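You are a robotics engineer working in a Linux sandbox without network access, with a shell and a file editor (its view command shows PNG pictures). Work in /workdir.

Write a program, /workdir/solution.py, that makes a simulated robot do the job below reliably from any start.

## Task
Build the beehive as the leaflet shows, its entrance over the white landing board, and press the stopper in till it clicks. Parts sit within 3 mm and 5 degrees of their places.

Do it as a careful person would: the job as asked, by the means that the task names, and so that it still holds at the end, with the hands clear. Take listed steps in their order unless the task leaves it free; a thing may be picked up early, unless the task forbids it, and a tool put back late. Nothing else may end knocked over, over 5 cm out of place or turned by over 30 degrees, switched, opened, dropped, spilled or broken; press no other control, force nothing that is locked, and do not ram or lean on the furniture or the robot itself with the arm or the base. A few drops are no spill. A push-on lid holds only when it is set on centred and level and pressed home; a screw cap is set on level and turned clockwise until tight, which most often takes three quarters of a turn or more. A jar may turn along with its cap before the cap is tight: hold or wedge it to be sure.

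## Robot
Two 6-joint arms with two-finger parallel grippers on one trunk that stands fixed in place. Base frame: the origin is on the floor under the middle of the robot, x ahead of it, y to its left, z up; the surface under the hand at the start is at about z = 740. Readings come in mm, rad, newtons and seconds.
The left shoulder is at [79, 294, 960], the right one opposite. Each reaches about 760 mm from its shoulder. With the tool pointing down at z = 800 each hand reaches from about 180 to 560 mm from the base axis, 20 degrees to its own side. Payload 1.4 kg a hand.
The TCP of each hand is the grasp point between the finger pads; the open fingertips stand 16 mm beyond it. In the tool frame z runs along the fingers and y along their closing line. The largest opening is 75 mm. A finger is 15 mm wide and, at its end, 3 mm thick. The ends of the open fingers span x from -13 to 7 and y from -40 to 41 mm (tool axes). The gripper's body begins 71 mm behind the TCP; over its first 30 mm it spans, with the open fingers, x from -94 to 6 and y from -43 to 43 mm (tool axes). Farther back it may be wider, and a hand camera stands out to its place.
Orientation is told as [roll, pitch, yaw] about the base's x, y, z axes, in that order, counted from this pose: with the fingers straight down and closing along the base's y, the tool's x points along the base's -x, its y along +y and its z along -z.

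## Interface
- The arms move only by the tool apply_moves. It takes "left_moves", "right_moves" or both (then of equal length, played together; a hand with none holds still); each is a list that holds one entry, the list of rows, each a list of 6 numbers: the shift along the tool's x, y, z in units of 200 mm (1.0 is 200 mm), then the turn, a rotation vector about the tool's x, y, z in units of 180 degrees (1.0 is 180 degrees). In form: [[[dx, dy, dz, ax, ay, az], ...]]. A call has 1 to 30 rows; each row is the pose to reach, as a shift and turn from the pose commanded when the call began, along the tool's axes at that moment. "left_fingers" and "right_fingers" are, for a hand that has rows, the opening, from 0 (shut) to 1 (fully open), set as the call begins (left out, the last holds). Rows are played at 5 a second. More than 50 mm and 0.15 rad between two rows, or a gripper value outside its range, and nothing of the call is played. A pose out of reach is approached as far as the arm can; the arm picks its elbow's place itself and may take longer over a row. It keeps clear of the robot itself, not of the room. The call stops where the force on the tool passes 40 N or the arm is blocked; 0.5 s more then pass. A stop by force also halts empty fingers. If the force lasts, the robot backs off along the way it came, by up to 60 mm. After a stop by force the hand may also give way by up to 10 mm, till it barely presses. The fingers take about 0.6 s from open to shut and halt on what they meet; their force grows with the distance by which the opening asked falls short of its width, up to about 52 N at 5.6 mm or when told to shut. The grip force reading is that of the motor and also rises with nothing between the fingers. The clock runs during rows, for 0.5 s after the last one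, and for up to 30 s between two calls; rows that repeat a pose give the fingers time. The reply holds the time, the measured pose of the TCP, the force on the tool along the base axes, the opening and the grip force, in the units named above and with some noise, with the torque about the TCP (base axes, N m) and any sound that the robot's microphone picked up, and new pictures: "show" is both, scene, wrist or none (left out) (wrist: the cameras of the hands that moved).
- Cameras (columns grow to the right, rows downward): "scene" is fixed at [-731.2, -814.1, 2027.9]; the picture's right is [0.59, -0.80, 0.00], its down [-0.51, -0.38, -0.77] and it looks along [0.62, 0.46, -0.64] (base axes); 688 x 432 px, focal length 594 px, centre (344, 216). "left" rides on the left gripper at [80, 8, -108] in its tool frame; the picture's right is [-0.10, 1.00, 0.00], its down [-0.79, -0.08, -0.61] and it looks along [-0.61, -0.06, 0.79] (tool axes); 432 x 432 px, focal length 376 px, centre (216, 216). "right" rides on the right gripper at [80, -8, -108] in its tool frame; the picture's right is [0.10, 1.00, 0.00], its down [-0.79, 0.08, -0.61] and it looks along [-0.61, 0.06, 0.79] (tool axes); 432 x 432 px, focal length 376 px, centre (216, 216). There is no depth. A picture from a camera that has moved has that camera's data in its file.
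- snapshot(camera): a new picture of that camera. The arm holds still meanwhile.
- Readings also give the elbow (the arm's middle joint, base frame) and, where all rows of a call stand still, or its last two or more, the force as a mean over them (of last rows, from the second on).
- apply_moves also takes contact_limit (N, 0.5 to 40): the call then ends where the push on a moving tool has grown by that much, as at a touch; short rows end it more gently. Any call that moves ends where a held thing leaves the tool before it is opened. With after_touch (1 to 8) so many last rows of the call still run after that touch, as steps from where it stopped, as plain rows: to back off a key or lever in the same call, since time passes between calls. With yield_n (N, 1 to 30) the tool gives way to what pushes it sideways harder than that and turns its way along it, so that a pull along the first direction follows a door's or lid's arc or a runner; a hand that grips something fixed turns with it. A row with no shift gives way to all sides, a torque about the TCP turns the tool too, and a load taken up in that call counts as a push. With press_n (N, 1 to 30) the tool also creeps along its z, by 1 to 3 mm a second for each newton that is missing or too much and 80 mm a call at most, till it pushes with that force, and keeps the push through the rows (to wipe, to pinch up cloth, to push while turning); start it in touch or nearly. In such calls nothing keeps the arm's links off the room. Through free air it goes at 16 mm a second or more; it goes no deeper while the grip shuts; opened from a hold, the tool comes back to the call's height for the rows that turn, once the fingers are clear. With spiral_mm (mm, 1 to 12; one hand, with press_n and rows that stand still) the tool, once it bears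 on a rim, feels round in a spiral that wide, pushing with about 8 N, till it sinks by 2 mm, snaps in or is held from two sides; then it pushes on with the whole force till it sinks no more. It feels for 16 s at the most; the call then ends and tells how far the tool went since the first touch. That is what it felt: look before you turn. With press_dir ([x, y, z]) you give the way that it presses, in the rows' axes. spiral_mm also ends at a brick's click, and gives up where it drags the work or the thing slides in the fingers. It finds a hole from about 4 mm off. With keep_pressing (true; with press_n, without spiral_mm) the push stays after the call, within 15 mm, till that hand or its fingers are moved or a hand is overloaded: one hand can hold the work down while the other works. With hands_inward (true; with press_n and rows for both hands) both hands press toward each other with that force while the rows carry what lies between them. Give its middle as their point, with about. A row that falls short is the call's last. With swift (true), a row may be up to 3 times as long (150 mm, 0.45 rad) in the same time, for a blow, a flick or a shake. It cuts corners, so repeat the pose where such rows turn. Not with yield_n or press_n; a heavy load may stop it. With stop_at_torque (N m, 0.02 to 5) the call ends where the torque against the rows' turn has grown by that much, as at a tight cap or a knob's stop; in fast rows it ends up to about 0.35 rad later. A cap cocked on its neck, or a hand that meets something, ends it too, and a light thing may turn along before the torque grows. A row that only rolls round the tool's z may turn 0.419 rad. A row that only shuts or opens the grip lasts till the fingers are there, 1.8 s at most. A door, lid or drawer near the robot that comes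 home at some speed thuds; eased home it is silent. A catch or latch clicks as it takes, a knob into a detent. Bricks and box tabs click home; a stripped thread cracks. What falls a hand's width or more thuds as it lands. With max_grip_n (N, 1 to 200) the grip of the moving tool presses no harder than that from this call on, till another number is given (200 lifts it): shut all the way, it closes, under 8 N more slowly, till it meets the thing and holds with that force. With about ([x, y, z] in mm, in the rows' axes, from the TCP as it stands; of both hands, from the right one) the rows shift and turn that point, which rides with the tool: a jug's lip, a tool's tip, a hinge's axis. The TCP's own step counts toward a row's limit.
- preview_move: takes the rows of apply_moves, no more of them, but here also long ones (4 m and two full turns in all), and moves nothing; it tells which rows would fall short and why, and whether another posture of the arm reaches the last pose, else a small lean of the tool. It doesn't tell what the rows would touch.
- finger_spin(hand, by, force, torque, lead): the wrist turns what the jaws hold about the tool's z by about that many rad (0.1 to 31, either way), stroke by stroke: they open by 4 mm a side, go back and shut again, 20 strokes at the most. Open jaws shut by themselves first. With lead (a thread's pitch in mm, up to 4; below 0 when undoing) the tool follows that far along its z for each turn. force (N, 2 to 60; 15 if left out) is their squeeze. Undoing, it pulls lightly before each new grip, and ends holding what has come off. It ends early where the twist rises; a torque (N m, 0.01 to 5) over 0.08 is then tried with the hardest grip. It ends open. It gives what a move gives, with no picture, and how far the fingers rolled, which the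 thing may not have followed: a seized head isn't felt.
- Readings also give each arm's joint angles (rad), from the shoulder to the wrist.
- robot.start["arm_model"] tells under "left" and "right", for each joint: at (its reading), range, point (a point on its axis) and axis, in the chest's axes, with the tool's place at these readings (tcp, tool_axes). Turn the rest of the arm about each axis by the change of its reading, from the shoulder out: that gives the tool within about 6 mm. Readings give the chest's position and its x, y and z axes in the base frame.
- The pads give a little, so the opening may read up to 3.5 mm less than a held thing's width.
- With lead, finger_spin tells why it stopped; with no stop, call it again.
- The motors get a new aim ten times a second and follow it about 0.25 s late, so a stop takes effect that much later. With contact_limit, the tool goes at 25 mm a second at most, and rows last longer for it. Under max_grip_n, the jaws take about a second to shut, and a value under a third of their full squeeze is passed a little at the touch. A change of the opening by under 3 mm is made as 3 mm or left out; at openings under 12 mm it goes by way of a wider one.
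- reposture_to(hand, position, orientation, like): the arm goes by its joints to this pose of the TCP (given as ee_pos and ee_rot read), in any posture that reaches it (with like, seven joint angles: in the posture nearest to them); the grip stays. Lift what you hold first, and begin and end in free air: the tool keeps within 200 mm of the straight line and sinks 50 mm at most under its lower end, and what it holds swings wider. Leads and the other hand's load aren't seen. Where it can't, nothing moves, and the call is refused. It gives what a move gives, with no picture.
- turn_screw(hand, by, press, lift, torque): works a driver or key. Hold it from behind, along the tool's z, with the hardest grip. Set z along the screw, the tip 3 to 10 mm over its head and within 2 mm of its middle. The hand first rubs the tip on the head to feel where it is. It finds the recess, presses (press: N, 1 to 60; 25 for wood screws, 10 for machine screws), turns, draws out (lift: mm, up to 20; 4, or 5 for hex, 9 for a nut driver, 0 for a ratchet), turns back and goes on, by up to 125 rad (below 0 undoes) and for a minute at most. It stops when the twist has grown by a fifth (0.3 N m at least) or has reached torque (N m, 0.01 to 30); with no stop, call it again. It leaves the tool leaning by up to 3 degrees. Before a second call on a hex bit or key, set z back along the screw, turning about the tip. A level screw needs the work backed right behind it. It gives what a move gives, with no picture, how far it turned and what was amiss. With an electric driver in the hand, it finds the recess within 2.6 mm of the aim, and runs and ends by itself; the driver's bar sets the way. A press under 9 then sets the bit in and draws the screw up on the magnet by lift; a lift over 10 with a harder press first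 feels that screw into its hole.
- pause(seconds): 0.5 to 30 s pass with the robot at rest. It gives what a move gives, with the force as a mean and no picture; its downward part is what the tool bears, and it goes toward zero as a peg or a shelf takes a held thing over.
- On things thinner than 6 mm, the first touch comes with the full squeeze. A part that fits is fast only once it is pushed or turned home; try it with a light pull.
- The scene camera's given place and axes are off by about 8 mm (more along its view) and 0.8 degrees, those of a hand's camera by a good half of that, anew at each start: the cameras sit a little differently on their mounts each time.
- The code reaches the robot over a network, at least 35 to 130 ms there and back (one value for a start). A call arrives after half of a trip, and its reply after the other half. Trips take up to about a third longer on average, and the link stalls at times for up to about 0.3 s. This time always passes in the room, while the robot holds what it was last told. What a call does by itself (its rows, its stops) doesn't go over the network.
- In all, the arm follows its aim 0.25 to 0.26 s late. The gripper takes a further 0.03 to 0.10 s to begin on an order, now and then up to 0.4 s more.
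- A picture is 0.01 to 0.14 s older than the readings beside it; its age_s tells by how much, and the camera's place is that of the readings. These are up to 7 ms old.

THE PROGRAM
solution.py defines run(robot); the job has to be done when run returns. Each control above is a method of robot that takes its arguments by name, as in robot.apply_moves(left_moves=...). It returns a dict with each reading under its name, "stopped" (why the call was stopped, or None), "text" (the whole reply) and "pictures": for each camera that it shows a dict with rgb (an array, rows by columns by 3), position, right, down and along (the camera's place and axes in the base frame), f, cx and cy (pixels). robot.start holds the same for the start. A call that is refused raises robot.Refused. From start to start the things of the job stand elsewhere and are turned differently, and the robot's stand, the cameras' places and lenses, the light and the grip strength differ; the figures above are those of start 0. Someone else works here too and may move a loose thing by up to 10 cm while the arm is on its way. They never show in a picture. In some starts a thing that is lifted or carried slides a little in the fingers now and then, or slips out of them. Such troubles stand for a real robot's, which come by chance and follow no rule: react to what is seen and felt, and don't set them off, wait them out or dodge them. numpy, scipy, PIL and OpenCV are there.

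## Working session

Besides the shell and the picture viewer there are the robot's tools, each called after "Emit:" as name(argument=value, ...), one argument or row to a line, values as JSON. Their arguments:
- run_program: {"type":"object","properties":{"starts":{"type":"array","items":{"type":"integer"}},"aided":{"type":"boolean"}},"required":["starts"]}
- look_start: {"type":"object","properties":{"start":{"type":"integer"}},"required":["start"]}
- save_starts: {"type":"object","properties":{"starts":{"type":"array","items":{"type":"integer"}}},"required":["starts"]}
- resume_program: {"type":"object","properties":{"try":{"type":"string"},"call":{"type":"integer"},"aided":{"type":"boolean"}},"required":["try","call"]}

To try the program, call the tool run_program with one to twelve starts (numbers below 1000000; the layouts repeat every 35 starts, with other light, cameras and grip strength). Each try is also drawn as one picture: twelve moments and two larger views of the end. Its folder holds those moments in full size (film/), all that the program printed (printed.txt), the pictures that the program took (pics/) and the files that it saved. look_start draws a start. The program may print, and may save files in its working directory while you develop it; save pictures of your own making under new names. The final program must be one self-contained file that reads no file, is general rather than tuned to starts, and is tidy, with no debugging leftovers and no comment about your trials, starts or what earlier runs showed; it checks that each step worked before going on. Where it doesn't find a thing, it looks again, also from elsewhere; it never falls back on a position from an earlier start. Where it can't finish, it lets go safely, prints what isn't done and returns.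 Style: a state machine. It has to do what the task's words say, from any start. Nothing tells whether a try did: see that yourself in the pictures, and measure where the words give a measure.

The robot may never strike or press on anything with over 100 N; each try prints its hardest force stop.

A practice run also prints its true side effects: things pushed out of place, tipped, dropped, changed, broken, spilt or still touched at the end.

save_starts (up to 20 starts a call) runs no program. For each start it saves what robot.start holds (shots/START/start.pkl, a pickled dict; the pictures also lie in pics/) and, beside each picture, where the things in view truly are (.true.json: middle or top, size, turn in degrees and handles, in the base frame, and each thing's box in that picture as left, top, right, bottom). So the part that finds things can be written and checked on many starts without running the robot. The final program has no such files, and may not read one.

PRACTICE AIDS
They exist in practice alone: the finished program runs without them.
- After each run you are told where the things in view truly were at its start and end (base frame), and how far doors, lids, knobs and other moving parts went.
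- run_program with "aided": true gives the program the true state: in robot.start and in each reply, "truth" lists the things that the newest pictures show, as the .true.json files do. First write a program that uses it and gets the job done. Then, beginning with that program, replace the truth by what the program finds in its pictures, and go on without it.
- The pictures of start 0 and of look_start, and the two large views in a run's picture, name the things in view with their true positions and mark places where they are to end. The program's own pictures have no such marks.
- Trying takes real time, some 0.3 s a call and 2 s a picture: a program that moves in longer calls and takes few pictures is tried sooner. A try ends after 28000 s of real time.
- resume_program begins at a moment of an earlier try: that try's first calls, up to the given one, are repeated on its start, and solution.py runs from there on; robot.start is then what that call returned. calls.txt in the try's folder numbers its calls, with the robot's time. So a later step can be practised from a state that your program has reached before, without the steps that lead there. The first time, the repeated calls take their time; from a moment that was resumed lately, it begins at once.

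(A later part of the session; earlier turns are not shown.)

```bash
cd /workdir; sed -n 18,70p runs/059_start208/out.txt | cut -c1-160; : > dev/stop.txt; : > dev/first.txt; python3 dev/clean.py; cp solution.py dev/sol_060.py; cp -r dev/src dev/src_060; md5sum solution.py; diff solution.py dev/sol_052.py
```

```text
CHOOSE #21 t=56 
  plan cost 3.3 left tilt 0 hold 0 to seat
APPROACH #21 t=56 yellow nest box
  seen SEEN [-0.   0.2  0.  -0.  -0.   0. ]
  seen SEEN [-0.   0.2  0.  -0.  -0.   0.1]
GRASP #28 t=73 
  off grip SEEN [-0.8  0.5  0.1 -0.  -0.1  0.2]
  in hand SEEN 19.7 [ 0.5 -0.2  0.1  0.1 -0.  -0. ]
CARRY #31 t=77 
  carried True [  0. 100.  15.] SEEN ['A'] [ 0.  0. -0. -0. -0. -0.]
PARK #32 t=80 
  parking cost 0.9 number 24 of 25 [268.  296.6]
CARRY #32 t=80 
ALIGN #33 t=83 
  align  S None [-1.3 -2.4  6.5 -0.2  0.2  0.2] +- [2.1 2.2 0.6] 
INSERT #35 t=87 
RELEASE #36 t=90 
CHOOSE #39 t=95 
FIND #39 t=95 
CHOOSE #41 t=101 
EXAMINE #41 t=101 
CHOOSE #42 t=106 
EXAMINE #42 t=106 
CHOOSE #43 t=108 
  plan cost 5.3 left tilt -8 hold 1 to seat
APPROACH #43 t=108 yellow nest box
  seen SEEN [-0. -0. -0. -0. -0. -0.]
  seen SEEN [-0.  -0.1 -0.  -0.   0.  -0.1]
GRASP #48 t=119 
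  off grip SEEN [ 0.1 -0.2 -0.4 -0.  -0.1  0.4]
  in hand SEEN 19.7 [ 0.  -0.  -0.  -0.  -0.1 -0.1]
CARRY #50 t=123 
  carried True [-50.   0.  15.] SEEN ['S'] [-0. -0.  0. -0. -0. -0.]
  allows margin 0.13 room 23.7
ALIGN #52 t=128 
  align  S H [ 0.3  0.1 13.2 -0.2 -0.1  0.1] +- [0.9 1.  0.9] | true [ 0.2  1.  13. ] yaw 0 tilt 0
  allows margin 0.13 room 23.6
INSERT #54 t=132 
  mouth [-1.1 -0.6  1.2 -0.2  0.3  0.1] | true [0.2 0.  1. ] yaw 0 tilt 0
  home [-2.  -1.2 -0.6 -0.3  0.1  0. ] | true [0.2 0.  0. ] yaw 0 tilt 0
RELEASE #56 t=138 
CHECK #59 t=144 
  check ['S'] [-0.8  0.1 -0.1 -0.4  0.3 -0. ] | true [0.2 0.  0. ] yaw 0 tilt 0
144 s: the yellow nest box is in its place.
CHOOSE #59 t=144 
Traceback (most recent call last):
  File "solution.py", line 2425, in run
    else: Builder(REC).run()
          ~~~~~~~~~~~~~~~~^^
  File "solution.py", line 1837, in run
    DEBUG and TRACE(self, state)
              ~~~~~^^^^^^^^^^^^^
  File "solution.py", line 2449, in TRACE
never read: ['align', 'approach', 'check', 'choose', 'draw', 'examine', 'finish', 'grasp', 'insert', 'lost', 'park', 'press', 'release', 'survey', 'tow']
2330 lines
97f3e78989e1a93ae524dcfd2acf8426  solution.py
995d994
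<         self.origins = []       # the poses from which it has been picked up
1234d1232
<         thing.origins.append(thing.pose)
1407,1408d1404
< # How far to put things down from where the hive last stood, when it isn't seen there any more.
< LOST_HIVE_BERTH = 250.0
1418d1413
< NUDGES = sorted(itertools.product(range(-24, 25, 12), range(-24, 25, 12), [0]), key=norm)
1616,1622d1610
<     def room_at(self, thing, pose):
<         """The free room round a part at a pose."""
<         block = Shape().solid(*thing.shape.bounds())
<         return min(min(shape.distance(carry(inv(place) @ pose, thing.shape.points)).min(),
<                        block.distance(carry(inv(pose) @ place, shape.points)).min())
<                    for shape, place in self.obstacles(thing))
< 
1624c1612
<         """A leg that puts the held part down as it now lies in the fingers; at worst, back where it was taken."""
---
>         """A leg that puts the held part down wherever it can as it now lies in the fingers."""
1627,1629c1615,1616
<         places = [shift(nudge) @ origin for origin in part.origins[::-1] for nudge in NUDGES]
<         berth, choices = 0 if self.scene.top().known else LOST_HIVE_BERTH, []
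<         for place in places + self.staging_poses(part, part.kind.rests, 12):
---
>         choices = []
>         for place in self.staging_poses(part, part.kind.rests, 12):
1631,1634c1618
<             raised = carry(place, part.shape.points)[:, Z].min() - TABLE
<             cost = (costs[hand, 0] + max(18 - self.room_at(part, place), 0) / 3 + raised / 2 + 3 * lean(place)
<                     + norm(place[:2, 3] - part.pose[:2, 3]) / 300
<                     + max(berth - norm(place[:2, 3] - self.scene.floor.pose[:2, 3]), 0) / 25
---
>             cost = (min(costs[hand, 0], 50) + norm(place[:2, 3] - part.pose[:2, 3]) / 300 + 3 * lean(place)
1858c1842
<         """Take an arm anywhere, with the other one out of the way, unless it bumps. Tells whether it got there."""
---
>         """Take an arm anywhere, with the other one out of the way. Tells whether it got there."""
1870,1871d1853
<             if arm.reply["stopped"]:
<                 break
```

Emit:
run_program(
  starts=[245,246,247,248,249,250,251,252,253,254,255,256],
  aided=false,
)

```text
start 245: the program ran to its end; ended at 628 s after 255 calls; force stops 0; side effects: none; picture: runs/060_start245/film.png
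truly, at the start (base frame, mm): hive floor middle [407.0, 179.0, 759.0], turned 98.0 degrees; yellow nest box middle [249.0, 419.0, 770.0], turned -168.0 degrees; entrance spout middle [561.0, -180.0, 753.0], turned -84.0 degrees; brood divider middle [212.0, -82.0, 752.0], turned -152.0 degrees; green brood box middle [468.0, 378.0, 770.0], turned -88.0 degrees; blue honey box middle [492.0, 576.0, 763.0], turned 4.0 degrees; feeder cup middle [523.0, -245.0, 753.0], turned 116.0 degrees; feeder cup middle [372.0, -317.0, 753.0], turned 19.0 degrees; red hive roof middle [406.0, -101.0, 758.0], turned -79.0 degrees; vent stopper middle [251.0, -259.0, 753.0], turned 88.0 degrees; stopper holder middle [370.0, -245.0, 748.0], turned -90.0 degrees; leaflet middle [669.0, 108.0, 873.0], turned -93.0 degrees
truly, at the end (base frame, mm): hive floor middle [407.0, 179.0, 759.0], turned 98.0 degrees; yellow nest box middle [392.0, 176.0, 798.0], turned 98.0 degrees; green brood box middle [392.0, 176.0, 848.0], turned -82.0 degrees; blue honey box middle [391.0, 176.0, 891.0], turned -82.0 degrees; red hive roof middle [391.0, 176.0, 922.0], turned -82.0 degrees; vent stopper middle [391.0, 176.0, 924.0], turned 142.0 degrees; stopper holder middle [370.0, -245.0, 748.0], turned -90.0 degrees
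92 s: the yellow nest box is in its place.
226 s: the entrance spout is in its place.
307 s: the brood divider is in its place.
351 s: the green brood box is in its place.
390 s: the blue honey box is in its place.
432 s: the feeder cup is in its place.
470 s: the feeder cup is in its place.
557 s: the red hive roof is in its place.
624 s: the vent stopper is in its place.

start 246: the program ran to its end; ended at 469 s after 204 calls; force stops 0; side effects: none; picture: runs/060_start246/film.png
truly, at the start (base frame, mm): hive floor middle [389.0, 172.0, 759.0], turned -84.0 degrees; yellow nest box middle [267.0, 363.0, 770.0], turned -95.0 degrees; entrance spout middle [579.0, 93.0, 753.0], turned -21.0 degrees; brood divider middle [293.0, -76.0, 752.0], turned -60.0 degrees; green brood box middle [490.0, 367.0, 770.0], turned -91.0 degrees; blue honey box middle [440.0, 575.0, 763.0], turned 109.0 degrees; feeder cup middle [648.0, -299.0, 753.0], turned -37.0 degrees; feeder cup middle [548.0, -211.0, 753.0], turned 103.0 degrees; red hive roof middle [510.0, -53.0, 758.0], turned -71.0 degrees; vent stopper middle [344.0, -237.0, 753.0], turned -146.0 degrees; stopper holder middle [420.0, -245.0, 748.0], turned -90.0 degrees
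truly, at the end (base frame, mm): hive floor middle [390.0, 172.0, 759.0], turned -84.0 degrees; yellow nest box middle [405.0, 174.0, 798.0], turned -84.0 degrees; entrance spout middle [334.0, 167.0, 791.0], turned -84.0 degrees; green brood box middle [405.0, 174.0, 848.0], turned -84.0 degrees; blue honey box middle [404.0, 173.0, 891.0], turned 96.0 degrees; red hive roof middle [404.0, 174.0, 922.0], turned -84.0 degrees; vent stopper middle [404.0, 174.0, 924.0], turned -110.0 degrees; stopper holder middle [420.0, -245.0, 748.0], turned -90.0 degrees
84 s: the yellow nest box is in its place.
157 s: the entrance spout is in its place.
206 s: the brood divider is in its place.
241 s: the green brood box is in its place.
278 s: the blue honey box is in its place.
317 s: the feeder cup is in its place.
362 s: the feeder cup is in its place.
404 s: the red hive roof is in its place.
466 s: the vent stopper is in its place.

start 247: the program ran to its end; ended at 462 s after 195 calls; force stops 0; side effects: none; picture: runs/060_start247/film.png
truly, at the start (base frame, mm): hive floor middle [339.0, 110.0, 759.0], turned -17.0 degrees; yellow nest box middle [300.0, 320.0, 770.0], turned -93.0 degrees; entrance spout middle [360.0, -183.0, 753.0], turned -169.0 degrees; brood divider middle [716.0, -188.0, 752.0], turned 3.0 degrees; green brood box middle [524.0, 357.0, 770.0], turned 99.0 degrees; blue honey box middle [586.0, 593.0, 763.0], turned 29.0 degrees; feeder cup middle [358.0, -314.0, 753.0], turned -19.0 degrees; feeder cup middle [490.0, -180.0, 753.0], turned 9.0 degrees; red hive roof middle [559.0, -8.0, 758.0], turned -77.0 degrees; vent stopper middle [337.0, -85.0, 753.0], turned 0.0 degrees; stopper holder middle [470.0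, -295.0, 748.0], turned -90.0 degrees
truly, at the end (base frame, mm): hive floor middle [339.0, 110.0, 759.0], turned -17.0 degrees; yellow nest box middle [344.0, 125.0, 798.0], turned -17.0 degrees; green brood box middle [343.0, 125.0, 848.0], turned -17.0 degrees; blue honey box middle [343.0, 125.0, 891.0], turned -17.0 degrees; red hive roof middle [343.0, 125.0, 922.0], turned -17.0 degrees; vent stopper middle [343.0, 125.0, 924.0], turned 26.0 degrees
92 s: the yellow nest box is in its place.
133 s: the entrance spout is in its place.
171 s: the brood divider is in its place.
220 s: the green brood box is in its place.
264 s: the blue honey box is in its place.
308 s: the feeder cup is in its place.
350 s: the feeder cup is in its place.
396 s: the red hive roof is in its place.
458 s: the vent stopper is in its place.

start 248: the program ran to its end; ended at 558 s after 220 calls; force stops 0; side effects: none; picture: runs/060_start248/film.png
truly, at the start (base frame, mm): hive floor middle [419.0, 69.0, 759.0], turned -84.0 degrees; yellow nest box middle [357.0, 261.0, 770.0], turned -91.0 degrees; entrance spout middle [653.0, -243.0, 753.0], turned -109.0 degrees; brood divider middle [334.0, -103.0, 752.0], turned 72.0 degrees; green brood box middle [539.0, 259.0, 770.0], turned -96.0 degrees; blue honey box middle [525.0, 465.0, 763.0], turned -162.0 degrees; feeder cup middle [236.0, -128.0, 753.0], turned -144.0 degrees; feeder cup middle [486.0, -246.0, 753.0], turned 131.0 degrees; red hive roof middle [527.0, -124.0, 758.0], turned -86.0 degrees; vent stopper middle [321.0, -353.0, 753.0], turned -107.0 degrees; stopper holder middle [420.0, -345.0, 748.0], turned -90.0 degrees
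truly, at the end (base frame, mm): hive floor middle [419.0, 69.0, 759.0], turned -84.0 degrees; yellow nest box middle [435.0, 70.0, 798.0], turned -84.0 degrees; entrance spout middle [364.0, 63.0, 791.0], turned -84.0 degrees; green brood box middle [435.0, 70.0, 848.0], turned -84.0 degrees; red hive roof middle [434.0, 69.0, 922.0], turned -84.0 degrees; vent stopper middle [434.0, 69.0, 924.0], turned -22.0 degrees; stopper holder middle [420.0, -345.0, 748.0], turned -90.0 degrees
136 s: the yellow nest box is in its place.
214 s: the entrance spout is in its place.
263 s: the brood divider is in its place.
301 s: the green brood box is in its place.
346 s: the blue honey box is in its place.
386 s: the feeder cup is in its place.
432 s: the feeder cup is in its place.
476 s: the red hive roof is in its place.
520 s: the vent stopper is in its place.

start 249: the program ran to its end; ended at 513 s after 216 calls; force stops 0; side effects: none; picture: runs/060_start249/film.png
truly, at the start (base frame, mm): hive floor middle [336.0, 106.0, 759.0], turned -89.0 degrees; yellow nest box middle [250.0, 312.0, 770.0], turned 8.0 degrees; entrance spout middle [304.0, -436.0, 753.0], turned 103.0 degrees; brood divider middle [253.0, -133.0, 752.0], turned -160.0 degrees; green brood box middle [454.0, 319.0, 770.0], turned 153.0 degrees; blue honey box middle [343.0, 541.0, 763.0], turned 93.0 degrees; feeder cup middle [453.0, -316.0, 753.0], turned 115.0 degrees; red hive roof middle [452.0, -76.0, 758.0], turned -91.0 degrees; vent stopper middle [410.0, -217.0, 753.0], turned -38.0 degrees; stopper holder middle [370.0, -295.0, 748.0], turned -90.0 degrees; leaflet middle [683.0, 148.0, 873.0], turned -96.0 degrees
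truly, at the end (base frame, mm): hive floor middle [336.0, 106.0, 759.0], turned -89.0 degrees; yellow nest box middle [352.0, 106.0, 798.0], turned -89.0 degrees; entrance spout middle [280.0, 105.0, 791.0], turned -89.0 degrees; green brood box middle [352.0, 106.0, 848.0], turned 91.0 degrees; blue honey box middle [351.0, 106.0, 891.0], turned -89.0 degrees; red hive roof middle [351.0, 105.0, 922.0], turned -89.0 degrees; vent stopper middle [351.0, 105.0, 924.0], turned 4.0 degrees; stopper holder middle [370.0, -295.0, 748.0], turned -90.0 degrees
99 s: the yellow nest box is in its place.
189 s: the entrance spout is in its place.
248 s: the brood divider is in its place.
282 s: the green brood box is in its place.
328 s: the blue honey box is in its place.
367 s: the feeder cup is in its place.
404 s: the feeder cup is in its place.
446 s: the red hive roof is in its place.
488 s: the vent stopper is in its place.

start 250: the program ran to its end; ended at 561 s after 203 calls; force stops 0; side effects: none; picture: runs/060_start250/film.png
truly, at the start (base frame, mm): hive floor middle [440.0, 120.0, 759.0], turned -90.0 degrees; yellow nest box middle [380.0, 293.0, 770.0], turned 93.0 degrees; entrance spout middle [414.0, -209.0, 753.0], turned -20.0 degrees; brood divider middle [304.0, -160.0, 752.0], turned -1.0 degrees; green brood box middle [556.0, 335.0, 770.0], turned -102.0 degrees; blue honey box middle [464.0, 514.0, 763.0], turned 172.0 degrees; feeder cup middle [387.0, -31.0, 753.0], turned 73.0 degrees; feeder cup middle [446.0, -129.0, 753.0], turned -1.0 degrees; red hive roof middle [557.0, -71.0, 758.0], turned -86.0 degrees; stopper holder middle [470.0, -295.0, 748.0], turned -90.0 degrees; leaflet middle [765.0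, 126.0, 873.0], turned -92.0 degrees
truly, at the end (base frame, mm): hive floor middle [440.0, 120.0, 759.0], turned -90.0 degrees; yellow nest box middle [455.0, 120.0, 798.0], turned -90.0 degrees; entrance spout middle [384.0, 121.0, 791.0], turned -89.0 degrees; green brood box middle [455.0, 120.0, 848.0], turned -90.0 degrees; blue honey box middle [455.0, 120.0, 891.0], turned 90.0 degrees; red hive roof middle [454.0, 119.0, 922.0], turned -90.0 degrees; vent stopper middle [454.0, 119.0, 924.0], turned 11.0 degrees; stopper holder middle [470.0, -295.0, 748.0], turned -90.0 degrees
96 s: the yellow nest box is in its place.
150 s: the entrance spout is in its place.
209 s: the brood divider is in its place.
245 s: the green brood box is in its place.
383 s: the blue honey box is in its place.
417 s: the feeder cup is in its place.
452 s: the feeder cup is in its place.
489 s: the red hive roof is in its place.
536 s: the vent stopper is in its place.

start 251: the program ran to its end; ended at 747 s after 310 calls; force stops 0; side effects: none; picture: runs/060_start251/film.png
truly, at the start (base frame, mm): hive floor middle [422.0, 96.0, 759.0], turned -90.0 degrees; yellow nest box middle [310.0, 301.0, 770.0], turned -77.0 degrees; entrance spout middle [296.0, -283.0, 753.0], turned 24.0 degrees; brood divider middle [312.0, -102.0, 752.0], turned 37.0 degrees; green brood box middle [542.0, 332.0, 770.0], turned 176.0 degrees; blue honey box middle [405.0, 589.0, 763.0], turned 7.0 degrees; feeder cup middle [359.0, -254.0, 753.0], turned -71.0 degrees; feeder cup middle [539.0, -227.0, 753.0], turned 141.0 degrees; red hive roof middle [543.0, -100.0, 758.0], turned -92.0 degrees; vent stopper middle [411.0, -406.0, 753.0], turned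 122.0 degrees; stopper holder middle [470.0, -295.0, 748.0], turned -90.0 degrees
truly, at the end (base frame, mm): hive floor middle [422.0, 96.0, 759.0], turned -90.0 degrees; yellow nest box middle [437.0, 96.0, 798.0], turned -90.0 degrees; entrance spout middle [365.0, 96.0, 791.0], turned -89.0 degrees; green brood box middle [436.0, 96.0, 848.0], turned 90.0 degrees; blue honey box middle [436.0, 95.0, 891.0], turned -90.0 degrees; red hive roof middle [436.0, 95.0, 922.0], turned -90.0 degrees; vent stopper middle [436.0, 95.0, 924.0], turned -176.0 degrees; stopper holder middle [470.0, -295.0, 748.0], turned -90.0 degrees
99 s: the yellow nest box is in its place.
192 s: the entrance spout is in its place.
450 s: the brood divider is in its place.
499 s: the green brood box is in its place.
538 s: the blue honey box is in its place.
577 s: the feeder cup is in its place.
612 s: the feeder cup is in its place.
678 s: the red hive roof is in its place.
721 s: the vent stopper is in its place.

start 252: the program ran to its end; ended at 514 s after 219 calls; force stops 0; side effects: none; picture: runs/060_start252/film.png
truly, at the start (base frame, mm): hive floor middle [359.0, 60.0, 759.0], turned -80.0 degrees; yellow nest box middle [231.0, 260.0, 770.0], turned -86.0 degrees; entrance spout middle [307.0, -179.0, 753.0], turned -6.0 degrees; brood divider middle [225.0, -306.0, 752.0], turned 164.0 degrees; green brood box middle [442.0, 288.0, 770.0], turned -104.0 degrees; blue honey box middle [443.0, 513.0, 763.0], turned 7.0 degrees; feeder cup middle [326.0, -99.0, 753.0], turned 82.0 degrees; feeder cup middle [521.0, -402.0, 753.0], turned -29.0 degrees; red hive roof middle [474.0, -135.0, 758.0], turned -92.0 degrees; vent stopper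 middle [321.0, -401.0, 753.0], turned 93.0 degrees; stopper holder middle [370.0, -345.0, 748.0], turned -90.0 degrees; leaflet middle [682.0, 139.0, 873.0], turned -85.0 degrees
truly, at the end (base frame, mm): hive floor middle [360.0, 60.0, 759.0], turned -80.0 degrees; yellow nest box middle [374.0, 63.0, 798.0], turned -80.0 degrees; entrance spout middle [304.0, 51.0, 791.0], turned -81.0 degrees; green brood box middle [375.0, 63.0, 848.0], turned -80.0 degrees; blue honey box middle [374.0, 62.0, 891.0], turned -80.0 degrees; red hive roof middle [374.0, 62.0, 922.0], turned -80.0 degrees; vent stopper middle [374.0, 62.0, 924.0], turned 161.0 degrees; stopper holder middle [370.0, -345.0, 748.0], turned -90.0 degrees
100 s: the yellow nest box is in its place.
166 s: the entrance spout is in its place.
216 s: the brood divider is in its place.
270 s: the green brood box is in its place.
310 s: the blue honey box is in its place.
352 s: the feeder cup is in its place.
394 s: the feeder cup is in its place.
443 s: the red hive roof is in its place.
486 s: the vent stopper is in its place.

start 253: the program ran to its end; ended at 583 s after 239 calls; force stops 0; side effects: none; picture: runs/060_start253/film.png
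truly, at the start (base frame, mm): hive floor middle [308.0, 175.0, 759.0], turned -179.0 degrees; yellow nest box middle [353.0, 376.0, 770.0], turned -91.0 degrees; entrance spout middle [542.0, -262.0, 753.0], turned -173.0 degrees; brood divider middle [303.0, -74.0, 752.0], turned -64.0 degrees; green brood box middle [541.0, 325.0, 770.0], turned -90.0 degrees; blue honey box middle [414.0, 554.0, 763.0], turned 94.0 degrees; feeder cup middle [479.0, -183.0, 753.0], turned 20.0 degrees; red hive roof middle [504.0, -35.0, 758.0], turned -92.0 degrees; vent stopper middle [647.0, -58.0, 753.0], turned 89.0 degrees; stopper holder middle [420.0, -245.0, 748.0], turned -90.0 degrees
truly, at the end (base frame, mm): hive floor middle [308.0, 175.0, 759.0], turned -179.0 degrees; yellow nest box middle [309.0, 159.0, 798.0], turned -179.0 degrees; entrance spout middle [307.0, 231.0, 791.0], turned -179.0 degrees; green brood box middle [309.0, 159.0, 848.0], turned -179.0 degrees; blue honey box middle [308.0, 159.0, 891.0], turned 1.0 degrees; red hive roof middle [308.0, 158.0, 922.0], turned -179.0 degrees; vent stopper middle [308.0, 158.0, 924.0], turned 136.0 degrees; stopper holder middle [420.0, -245.0, 748.0], turned -90.0 degrees
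87 s: the yellow nest box is in its place.
173 s: the entrance spout is in its place.
235 s: the brood divider is in its place.
277 s: the green brood box is in its place.
349 s: the blue honey box is in its place.
398 s: the feeder cup is in its place.
439 s: the feeder cup is in its place.
491 s: the red hive roof is in its place.
558 s: the vent stopper is in its place.

start 254: the program ran to its end; ended at 537 s after 221 calls; force stops 0; side effects: none; picture: runs/060_start254/film.png
truly, at the start (base frame, mm): hive floor middle [432.0, 128.0, 759.0], turned -87.0 degrees; yellow nest box middle [362.0, 342.0, 770.0], turned 94.0 degrees; entrance spout middle [256.0, -285.0, 753.0], turned 157.0 degrees; brood divider middle [331.0, -32.0, 752.0], turned 92.0 degrees; green brood box middle [579.0, 333.0, 770.0], turned -98.0 degrees; blue honey box middle [462.0, 544.0, 763.0], turned -72.0 degrees; feeder cup middle [560.0, -292.0, 753.0], turned -3.0 degrees; feeder cup middle [490.0, -392.0, 753.0], turned 97.0 degrees; red hive roof middle [548.0, -114.0, 758.0], turned -93.0 degrees; vent stopper middle [410.0, -138.0, 753.0], turned 166.0 degrees; stopper holder middle [470.0, -295.0, 748.0], turned -90.0 degrees
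truly, at the end (base frame, mm): hive floor middle [432.0, 128.0, 759.0], turned -87.0 degrees; yellow nest box middle [447.0, 129.0, 798.0], turned -87.0 degrees; entrance spout middle [376.0, 125.0, 791.0], turned -86.0 degrees; green brood box middle [447.0, 129.0, 848.0], turned -87.0 degrees; blue honey box middle [446.0, 129.0, 891.0], turned -87.0 degrees; red hive roof middle [446.0, 129.0, 922.0], turned -87.0 degrees; vent stopper middle [446.0, 129.0, 924.0], turned -175.0 degrees; stopper holder middle [470.0, -295.0, 748.0], turned -90.0 degrees
102 s: the yellow nest box is in its place.
146 s: the entrance spout is in its place.
211 s: the brood divider is in its place.
302 s: the green brood box is in its place.
339 s: the blue honey box is in its place.
380 s: the feeder cup is in its place.
416 s: the feeder cup is in its place.
470 s: the red hive roof is in its place.
533 s: the vent stopper is in its place.

start 255: the program ran to its end; ended at 477 s after 199 calls; force stops 0; side effects: none; picture: runs/060_start255/film.png
truly, at the start (base frame, mm): hive floor middle [430.0, 39.0, 759.0], turned -86.0 degrees; yellow nest box middle [393.0, 263.0, 770.0], turned 85.0 degrees; entrance spout middle [535.0, -432.0, 753.0], turned 149.0 degrees; brood divider middle [377.0, -189.0, 752.0], turned -108.0 degrees; green brood box middle [559.0, 273.0, 770.0], turned -90.0 degrees; blue honey box middle [437.0, 462.0, 763.0], turned 97.0 degrees; feeder cup middle [620.0, -321.0, 753.0], turned -174.0 degrees; feeder cup middle [370.0, -328.0, 753.0], turned -11.0 degrees; red hive roof middle [541.0, -188.0, 758.0], turned -88.0 degrees; vent stopper middle [545.0, -362.0, 753.0], turned 155.0 degrees; stopper holder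 middle [470.0, -345.0, 748.0], turned -90.0 degrees
truly, at the end (base frame, mm): hive floor middle [430.0, 39.0, 759.0], turned -86.0 degrees; yellow nest box middle [445.0, 40.0, 798.0], turned -86.0 degrees; entrance spout middle [373.0, 35.0, 791.0], turned -86.0 degrees; green brood box middle [444.0, 40.0, 848.0], turned -86.0 degrees; blue honey box middle [444.0, 39.0, 891.0], turned -86.0 degrees; red hive roof middle [444.0, 39.0, 922.0], turned -86.0 degrees; vent stopper middle [444.0, 39.0, 924.0], turned -154.0 degrees; stopper holder middle [470.0, -345.0, 748.0], turned -90.0 degrees
103 s: the yellow nest box is in its place.
147 s: the entrance spout is in its place.
188 s: the brood divider is in its place.
231 s: the green brood box is in its place.
272 s: the blue honey box is in its place.
311 s: the feeder cup is in its place.
354 s: the feeder cup is in its place.
403 s: the red hive roof is in its place.
449 s: the vent stopper is in its place.

start 256: the program ran to its end; ended at 555 s after 233 calls; force stops 0; side effects: none; picture: runs/060_start256/film.png
truly, at the start (base frame, mm): hive floor middle [367.0, 124.0, 759.0], turned -84.0 degrees; yellow nest box middle [232.0, 322.0, 770.0], turned 94.0 degrees; entrance spout middle [223.0, -250.0, 753.0], turned 23.0 degrees; brood divider middle [222.0, -80.0, 752.0], turned 87.0 degrees; green brood box middle [452.0, 347.0, 770.0], turned -84.0 degrees; blue honey box middle [265.0, 581.0, 763.0], turned -134.0 degrees; feeder cup middle [557.0, -281.0, 753.0], turned 65.0 degrees; feeder cup middle [300.0, -403.0, 753.0], turned 104.0 degrees; red hive roof middle [452.0, -126.0, 758.0], turned -101.0 degrees; vent stopper middle [635.0, -284.0,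 753.0], turned 174.0 degrees; stopper holder middle [370.0, -295.0, 748.0], turned -90.0 degrees; leaflet middle [684.0, 162.0, 873.0], turned -90.0 degrees
truly, at the end (base frame, mm): hive floor middle [367.0, 124.0, 759.0], turned -84.0 degrees; yellow nest box middle [382.0, 126.0, 798.0], turned -84.0 degrees; entrance spout middle [310.0, 119.0, 791.0], turned -83.0 degrees; green brood box middle [382.0, 126.0, 848.0], turned -84.0 degrees; blue honey box middle [382.0, 125.0, 891.0], turned 96.0 degrees; red hive roof middle [381.0, 125.0, 922.0], turned -84.0 degrees; vent stopper middle [381.0, 125.0, 924.0], turned -136.0 degrees; stopper holder middle [370.0, -295.0, 748.0], turned -90.0 degrees
104 s: the yellow nest box is in its place.
190 s: the entrance spout is in its place.
262 s: the brood divider is in its place.
299 s: the green brood box is in its place.
338 s: the blue honey box is in its place.
379 s: the feeder cup is in its place.
417 s: the feeder cup is in its place.
477 s: the red hive roof is in its place.
529 s: the vent stopper is in its place.
```

```bash
cd /workdir; ls runs/060_start251 runs/060_start251/film | head -40; head -5 runs/060_start251/calls.txt | cut -c1-250; for s in 245 246 247 248 249 250 251 252 253 254 255 256; do echo "$s: $(grep -ciE 'left the tool' runs/060_start$s/calls.txt) left-tool, $(grep -ciE 'thud' runs/060_start$s/calls.txt) thud, $(grep -ciE 'snap|click' runs/060_start$s/calls.txt) click, $(grep -ciE 'stopped' runs/060_start$s/calls.txt) stops"; done; cat dev/mm.py
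```

```text
runs/060_start251:
calls.txt
film
film.png
pics
printed.txt
solution.py

runs/060_start251/film:
00_0s.png
01_26s.png
02_81s.png
03_108s.png
04_138s.png
05_177s.png
06_252s.png
07_313s.png
08_389s.png
09_480s.png
10_663s.png
11_747s.png
1 3.2 s apply_moves
2 4.0 s apply_moves
3 6.5 s apply_moves
4 8.1 s apply_moves
5 9.9 s apply_moves
245: 0 left-tool, 0 thud, 0 click, 0 stops
246: 0 left-tool, 0 thud, 0 click, 0 stops
247: 0 left-tool, 0 thud, 0 click, 0 stops
248: 0 left-tool, 0 thud, 0 click, 0 stops
249: 0 left-tool, 0 thud, 0 click, 0 stops
250: 0 left-tool, 0 thud, 0 click, 0 stops
251: 0 left-tool, 0 thud, 0 click, 0 stops
252: 0 left-tool, 0 thud, 0 click, 0 stops
253: 0 left-tool, 0 thud, 0 click, 0 stops
254: 0 left-tool, 0 thud, 0 click, 0 stops
255: 0 left-tool, 0 thud, 0 click, 0 stops
256: 0 left-tool, 0 thud, 0 click, 0 stops
import sys,cv2,numpy as np
fs=sys.argv[3:];n=int(sys.argv[1]);z=float(sys.argv[2])
ims=[cv2.resize(cv2.imread(f),None,fx=z,fy=z,interpolation=cv2.INTER_AREA if z<1 else cv2.INTER_CUBIC) for f in fs]
for im,f in zip(ims,fs): cv2.putText(im,f.split('/')[-1],(3,14),0,0.5,(0,0,0),3);cv2.putText(im,f.split('/')[-1],(3,14),0,0.5,(0,255,255),1)
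while len(ims)%n: ims.append(np.zeros_like(ims[0]))
cv2.imwrite('/workdir/pics/m.png',np.vstack([np.hstack(ims[i:i+n]) for i in range(0,len(ims),n)]))
```

View /workdir/runs/060_start251/film.png

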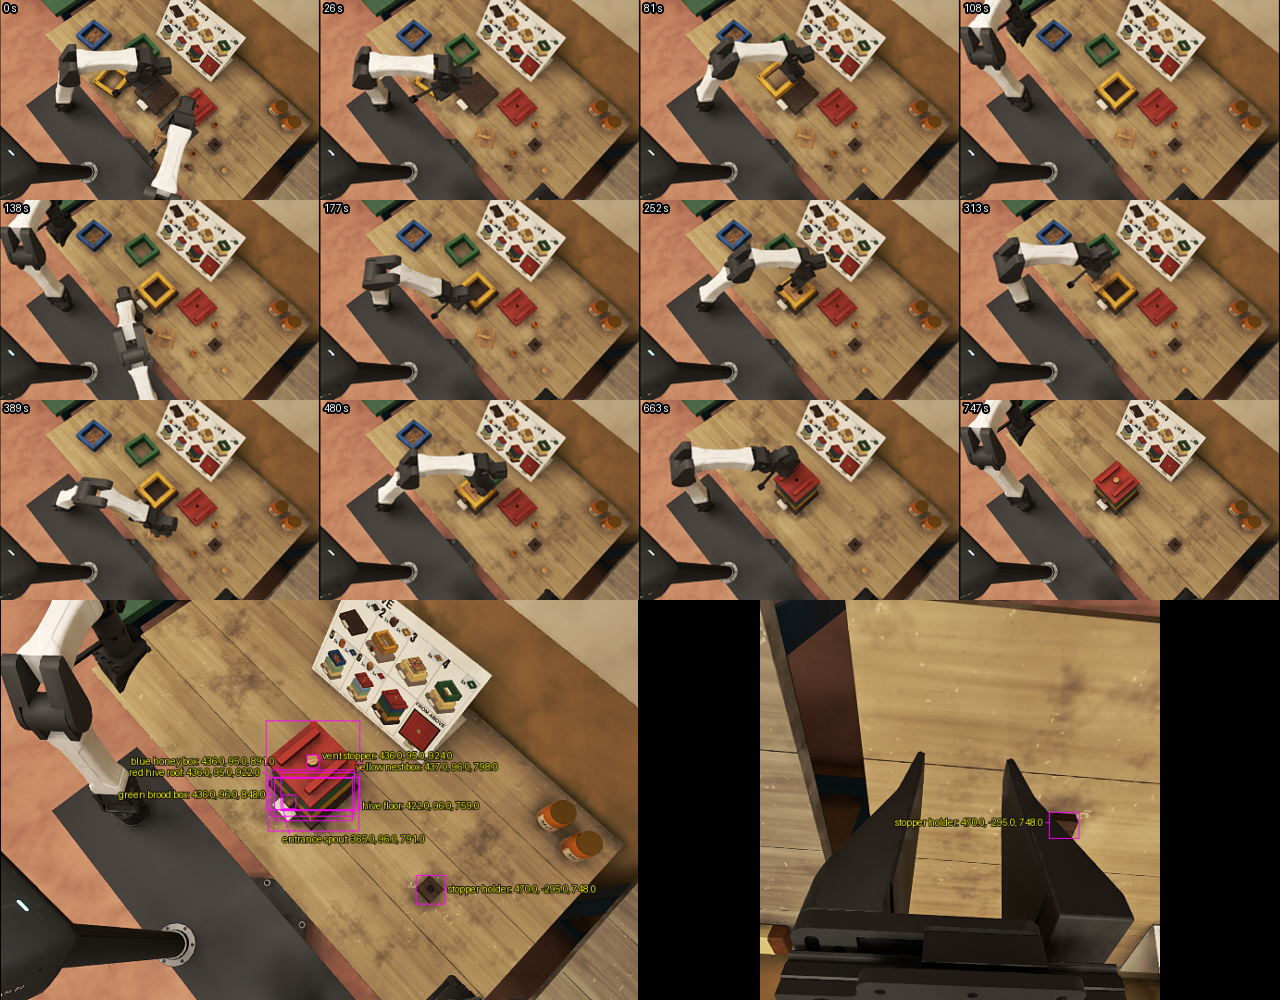

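```bash
cd /workdir; ls runs/060_start251/pics | grep png | tr '\n' ' ' | cut -c1-2500; echo; awk '$2>190 && $2<455 {printf "%s:%s ", $1,$2}' runs/060_start251/calls.txt
```

```text
000_left.png 000_right.png 000_scene.png 003_right.png 005_right.png 006_right.png 007_right.png 008_right.png 010_right.png 013_left.png 015_left.png 016_left.png 017_left.png 018_left.png 020_left.png 021_left.png 023_left.png 024_left.png 026_left.png 028_left.png 031_left.png 033_left.png 036_left.png 037_left.png 041_left.png 044_left.png 048_left.png 053_right.png 055_right.png 058_right.png 060_right.png 066_right.png 071_right.png 075_left.png 077_left.png 080_left.png 082_left.png 083_left.png 086_left.png 090_left.png 092_left.png 096_left.png 097_left.png 099_left.png 102_left.png 103_left.png 104_left.png 106_left.png 108_left.png 111_left.png 115_left.png 118_left.png 122_left.png 125_left.png 129_left.png 130_left.png 133_left.png 135_left.png 138_left.png 144_left.png 148_left.png 150_left.png 152_left.png 154_left.png 156_left.png 157_left.png 161_left.png 162_left.png 165_left.png 166_left.png 170_left.png 173_left.png 177_left.png 180_left.png 183_left.png 185_left.png 188_left.png 194_left.png 198_left.png 201_right.png 204_right.png 206_right.png 208_right.png 210_right.png 214_right.png 215_right.png 217_right.png 220_right.png 224_left.png 226_left.png 227_left.png 229_left.png 230_left.png 232_left.png 233_left.png 237_left.png 238_left.png 240_left.png 243_left.png 244_left.png 246_left.png 249_left.png 251_left.png 252_left.png 255_left.png 257_left.png 261_left.png 264_right.png 266_right.png 268_right.png 270_right.png 271_right.png 273_right.png 276_right.png 279_right.png 280_right.png 282_right.png 284_right.png 286_right.png 287_right.png 290_right.png 292_right.png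 295_right.png 298_left.png 300_left.png 303_left.png 304_left.png 305_left.png 307_left.png 308_left.png 311_left.png 312_left.png 315_left.png 319_left.png 321_left.png 324_left.png 327_right.png 329_right.png 331_right.png 333_right.png 334_right.png 337_right.png 339_right.png 342_right.png 345_left.png 347_left.png 349_left.png 356_left.png 

73:191.5 74:194.1 75:195.5 76:197.9 77:199.3 78:201.7 79:204.3 80:206.7 81:208.5 82:210.1 83:214.0 84:215.6 85:217.2 86:219.6 87:223.0 88:224.2 89:226.6 90:230.2 91:231.4 92:233.8 93:237.4 94:238.6 95:240.9 96:244.6 97:245.8 98:248.1 99:252.0 100:253.2 101:255.5 102:258.1 103:262.0 104:263.2 105:265.6 106:268.2 107:271.8 108:273.1 109:275.5 110:279.1 111:280.5 112:284.9 113:286.2 114:288.6 115:291.4 116:292.8 117:294.6 118:296.4 119:298.0 120:299.6 121:302.0 122:303.3 123:305.6 124:307.5 125:309.1 126:313.1 127:314.9 128:316.5 129:318.9 130:321.6 131:325.2 132:326.5 133:328.9 134:331.5 135:335.1 136:336.5 137:338.9 138:342.5 139:343.9 140:346.3 141:349.9 142:351.3 143:353.6 144:357.2 145:358.6 146:361.0 147:364.6 148:366.0 149:368.4 150:371.0 151:374.6 152:375.8 153:378.2 154:381.6 155:383.0 156:387.5 157:388.9 158:391.2 159:394.2 160:395.6 161:397.6 162:399.4 163:404.6 164:405.4 165:410.1 166:411.6 167:414.0 168:415.2 169:417.6 170:419.5 171:421.0 172:428.1 173:430.1 174:432.4 175:433.9 176:436.3 177:438.9 178:442.6 179:444.9 180:446.6 181:448.4 182:450.1 
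```

```bash
cd /workdir/runs/060_start251/pics; python3 /workdir/dev/mm.py 6 0.55 0{92,96,97,99}_left.png 1{02,03,04,06,08,11,15,18,22,25,29,30,33,35,38,44,48,50,52,54,56,57,61,62,65,66,70,73,77,80,83,85,88,94,98}_left.png 20{1,4,6,8}_right.png 21{0,4,5,7}_right.png 220_right.png
```

```text
(no output)
```

View /workdir/pics/m.png

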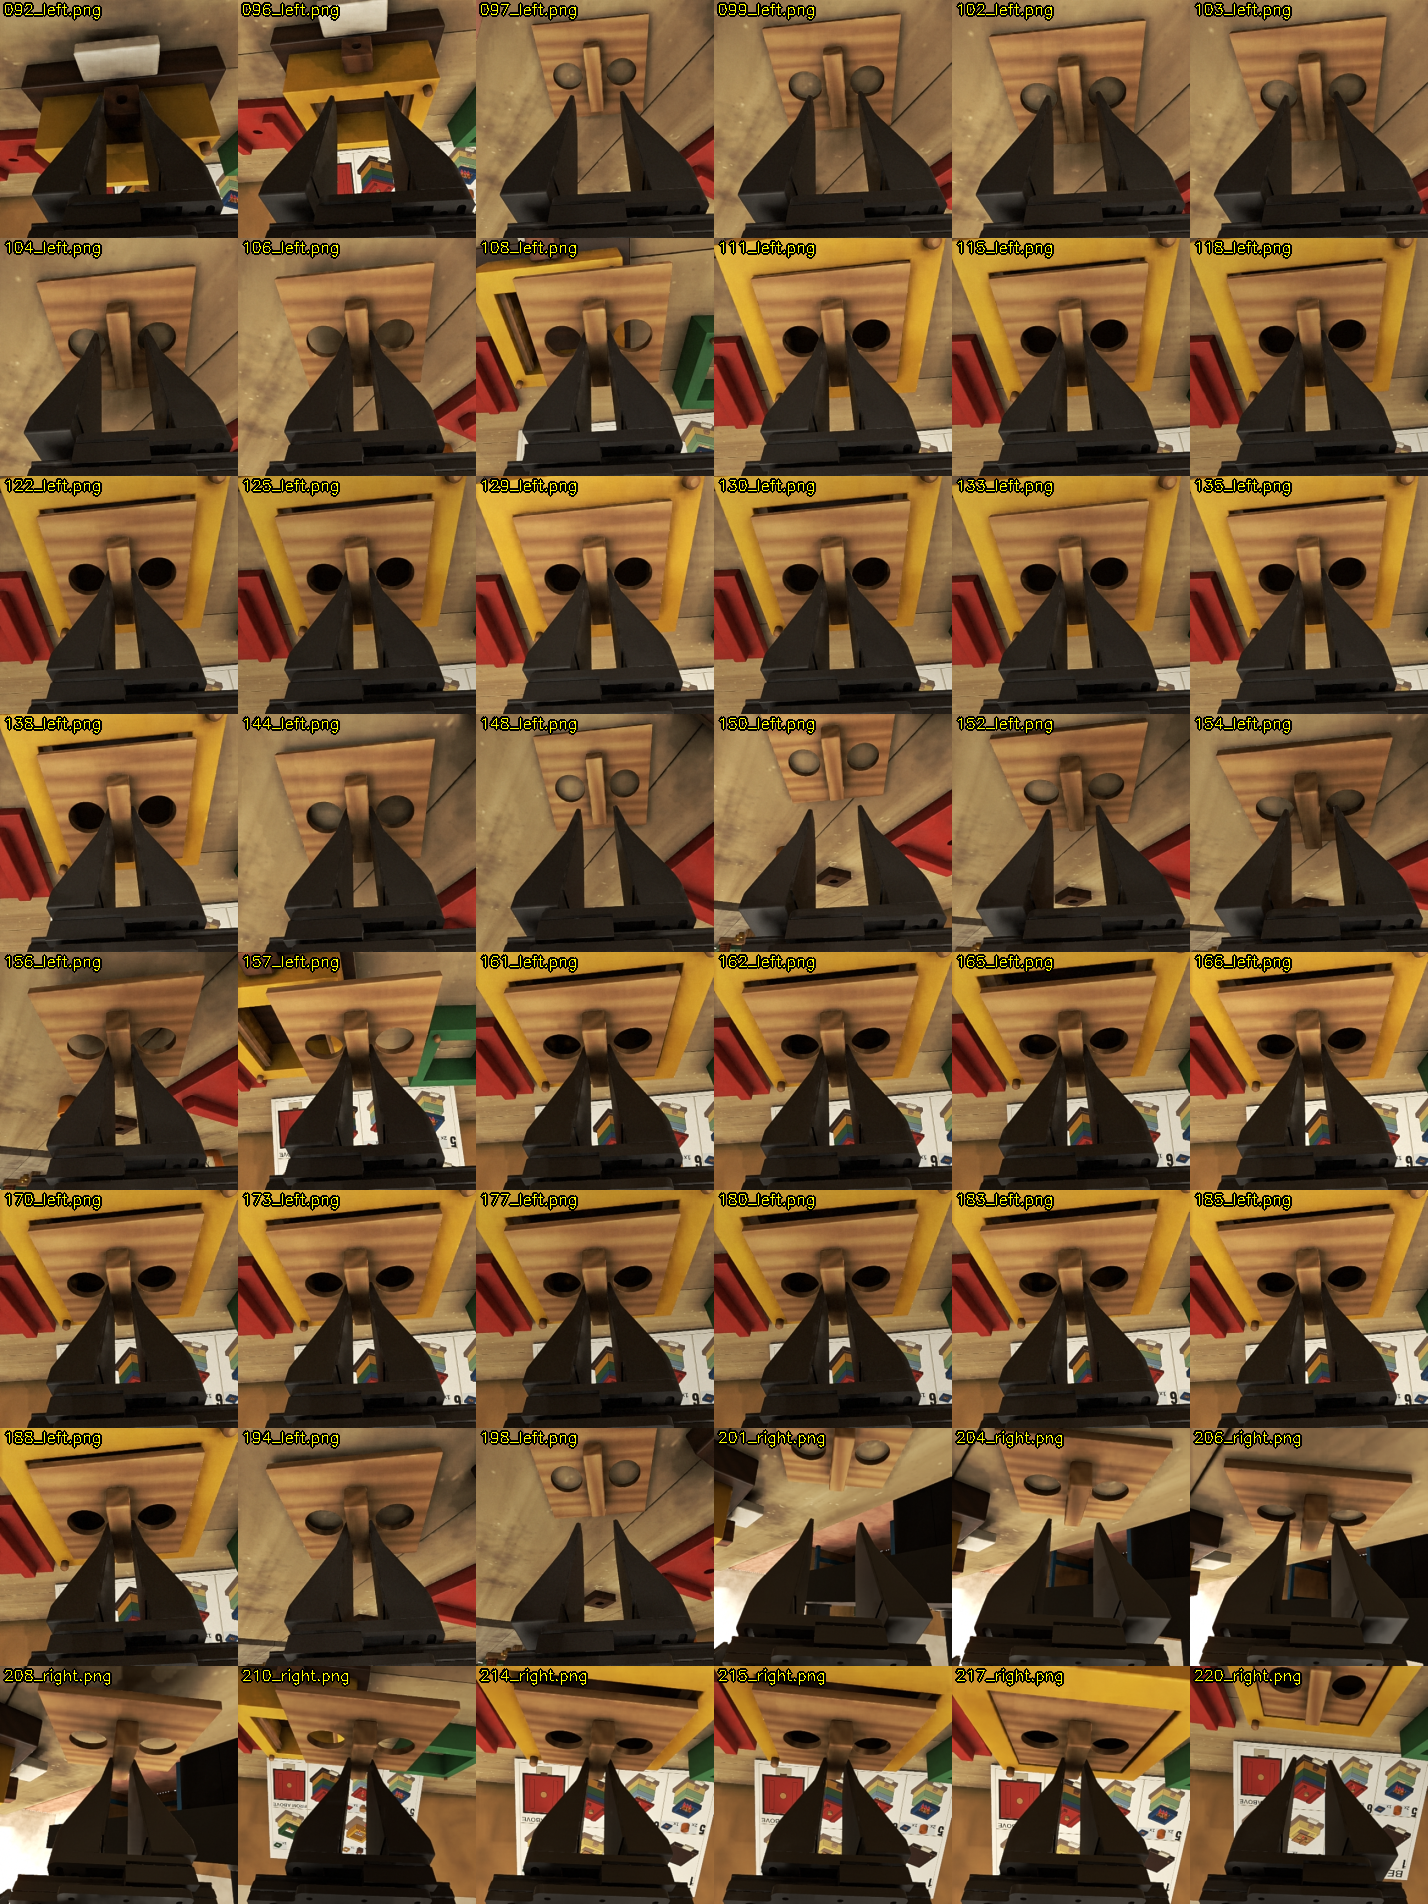

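```bash
cd /workdir; echo "CHOOSE 105" > dev/stop.txt; ./mk.sh; cd runs/060_start251/pics; python3 /workdir/dev/mm.py 3 1.2 111_left.png 122_left.png 133_left.png 161_left.png 173_left.png 215_right.png; grep -n "DIVIDER\b" -A8 /workdir/dev/src/b_models.py | head -60
```

```text
2513 solution.py
174:DIVIDER = Kind("brood divider", "pale",
175-               Shape().box((-48.7, -48.7, 0.3), (48.7, 48.7, 6)).box((-6.75, -31.4, 6), (6.75, 31.4, 23.7))
176-               .ring((-26, 0, 6), 13.9).ring((26, 0, 6), 13.9),
177-               turns=2, depth=8, mass=0.04,
178-               holds=[((0, 0, 8.5), np.pi / 2, 14, 0), ((0, 0, 8.5), 0, 63, 2.5)])
179-SPOUT = Kind("entrance spout", "brown",
180-             Shape().box((-12.8, -19.7, 0.4), (12.8, -0.3, 25.5)).ring((0, -19.7, 13), 4, Y)
181-             .rod((0, -0.3, 13), 6.9, 17.9, Y).ring((0, 17.6, 13), 6.8, Y),
182-             depth=18, entry=(0, 1, 0), back=(0, -20, 17), core=(0, -10, 13), rests=(0, 90), leans=(12, 25),
--
202:ASSEMBLY = ((NEST, FLOOR, (0, 0, 28)), (SPOUT, NEST, (0, -70, 11.7)), (DIVIDER, NEST, (0, 0, 41.5)),
203-            (BROOD, NEST, (0, 0, 50)), (HONEY, BROOD, (0, 0, 50)), (CUP, HONEY, (-24, 0, 5.4)),
204-            (CUP, HONEY, (24, 0, 5.4)), (ROOF, HONEY, (0, 0, 36)), (STOPPER, ROOF, (0, 0, 7)))
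205-
206-# The robot's own base plate, trunk and shoulders.
207-TRUNK = (Shape().box((-50, -440, 770), (163, 440, 859)).box((-60, -60, 770), (60, 60, 1500))
208-         .rod((70, 300, 845), 56, 185).rod((70, -300, 845), 56, 185))
209-
210-# Cuts through a finger: height along the tool, front, back, thickness.
```

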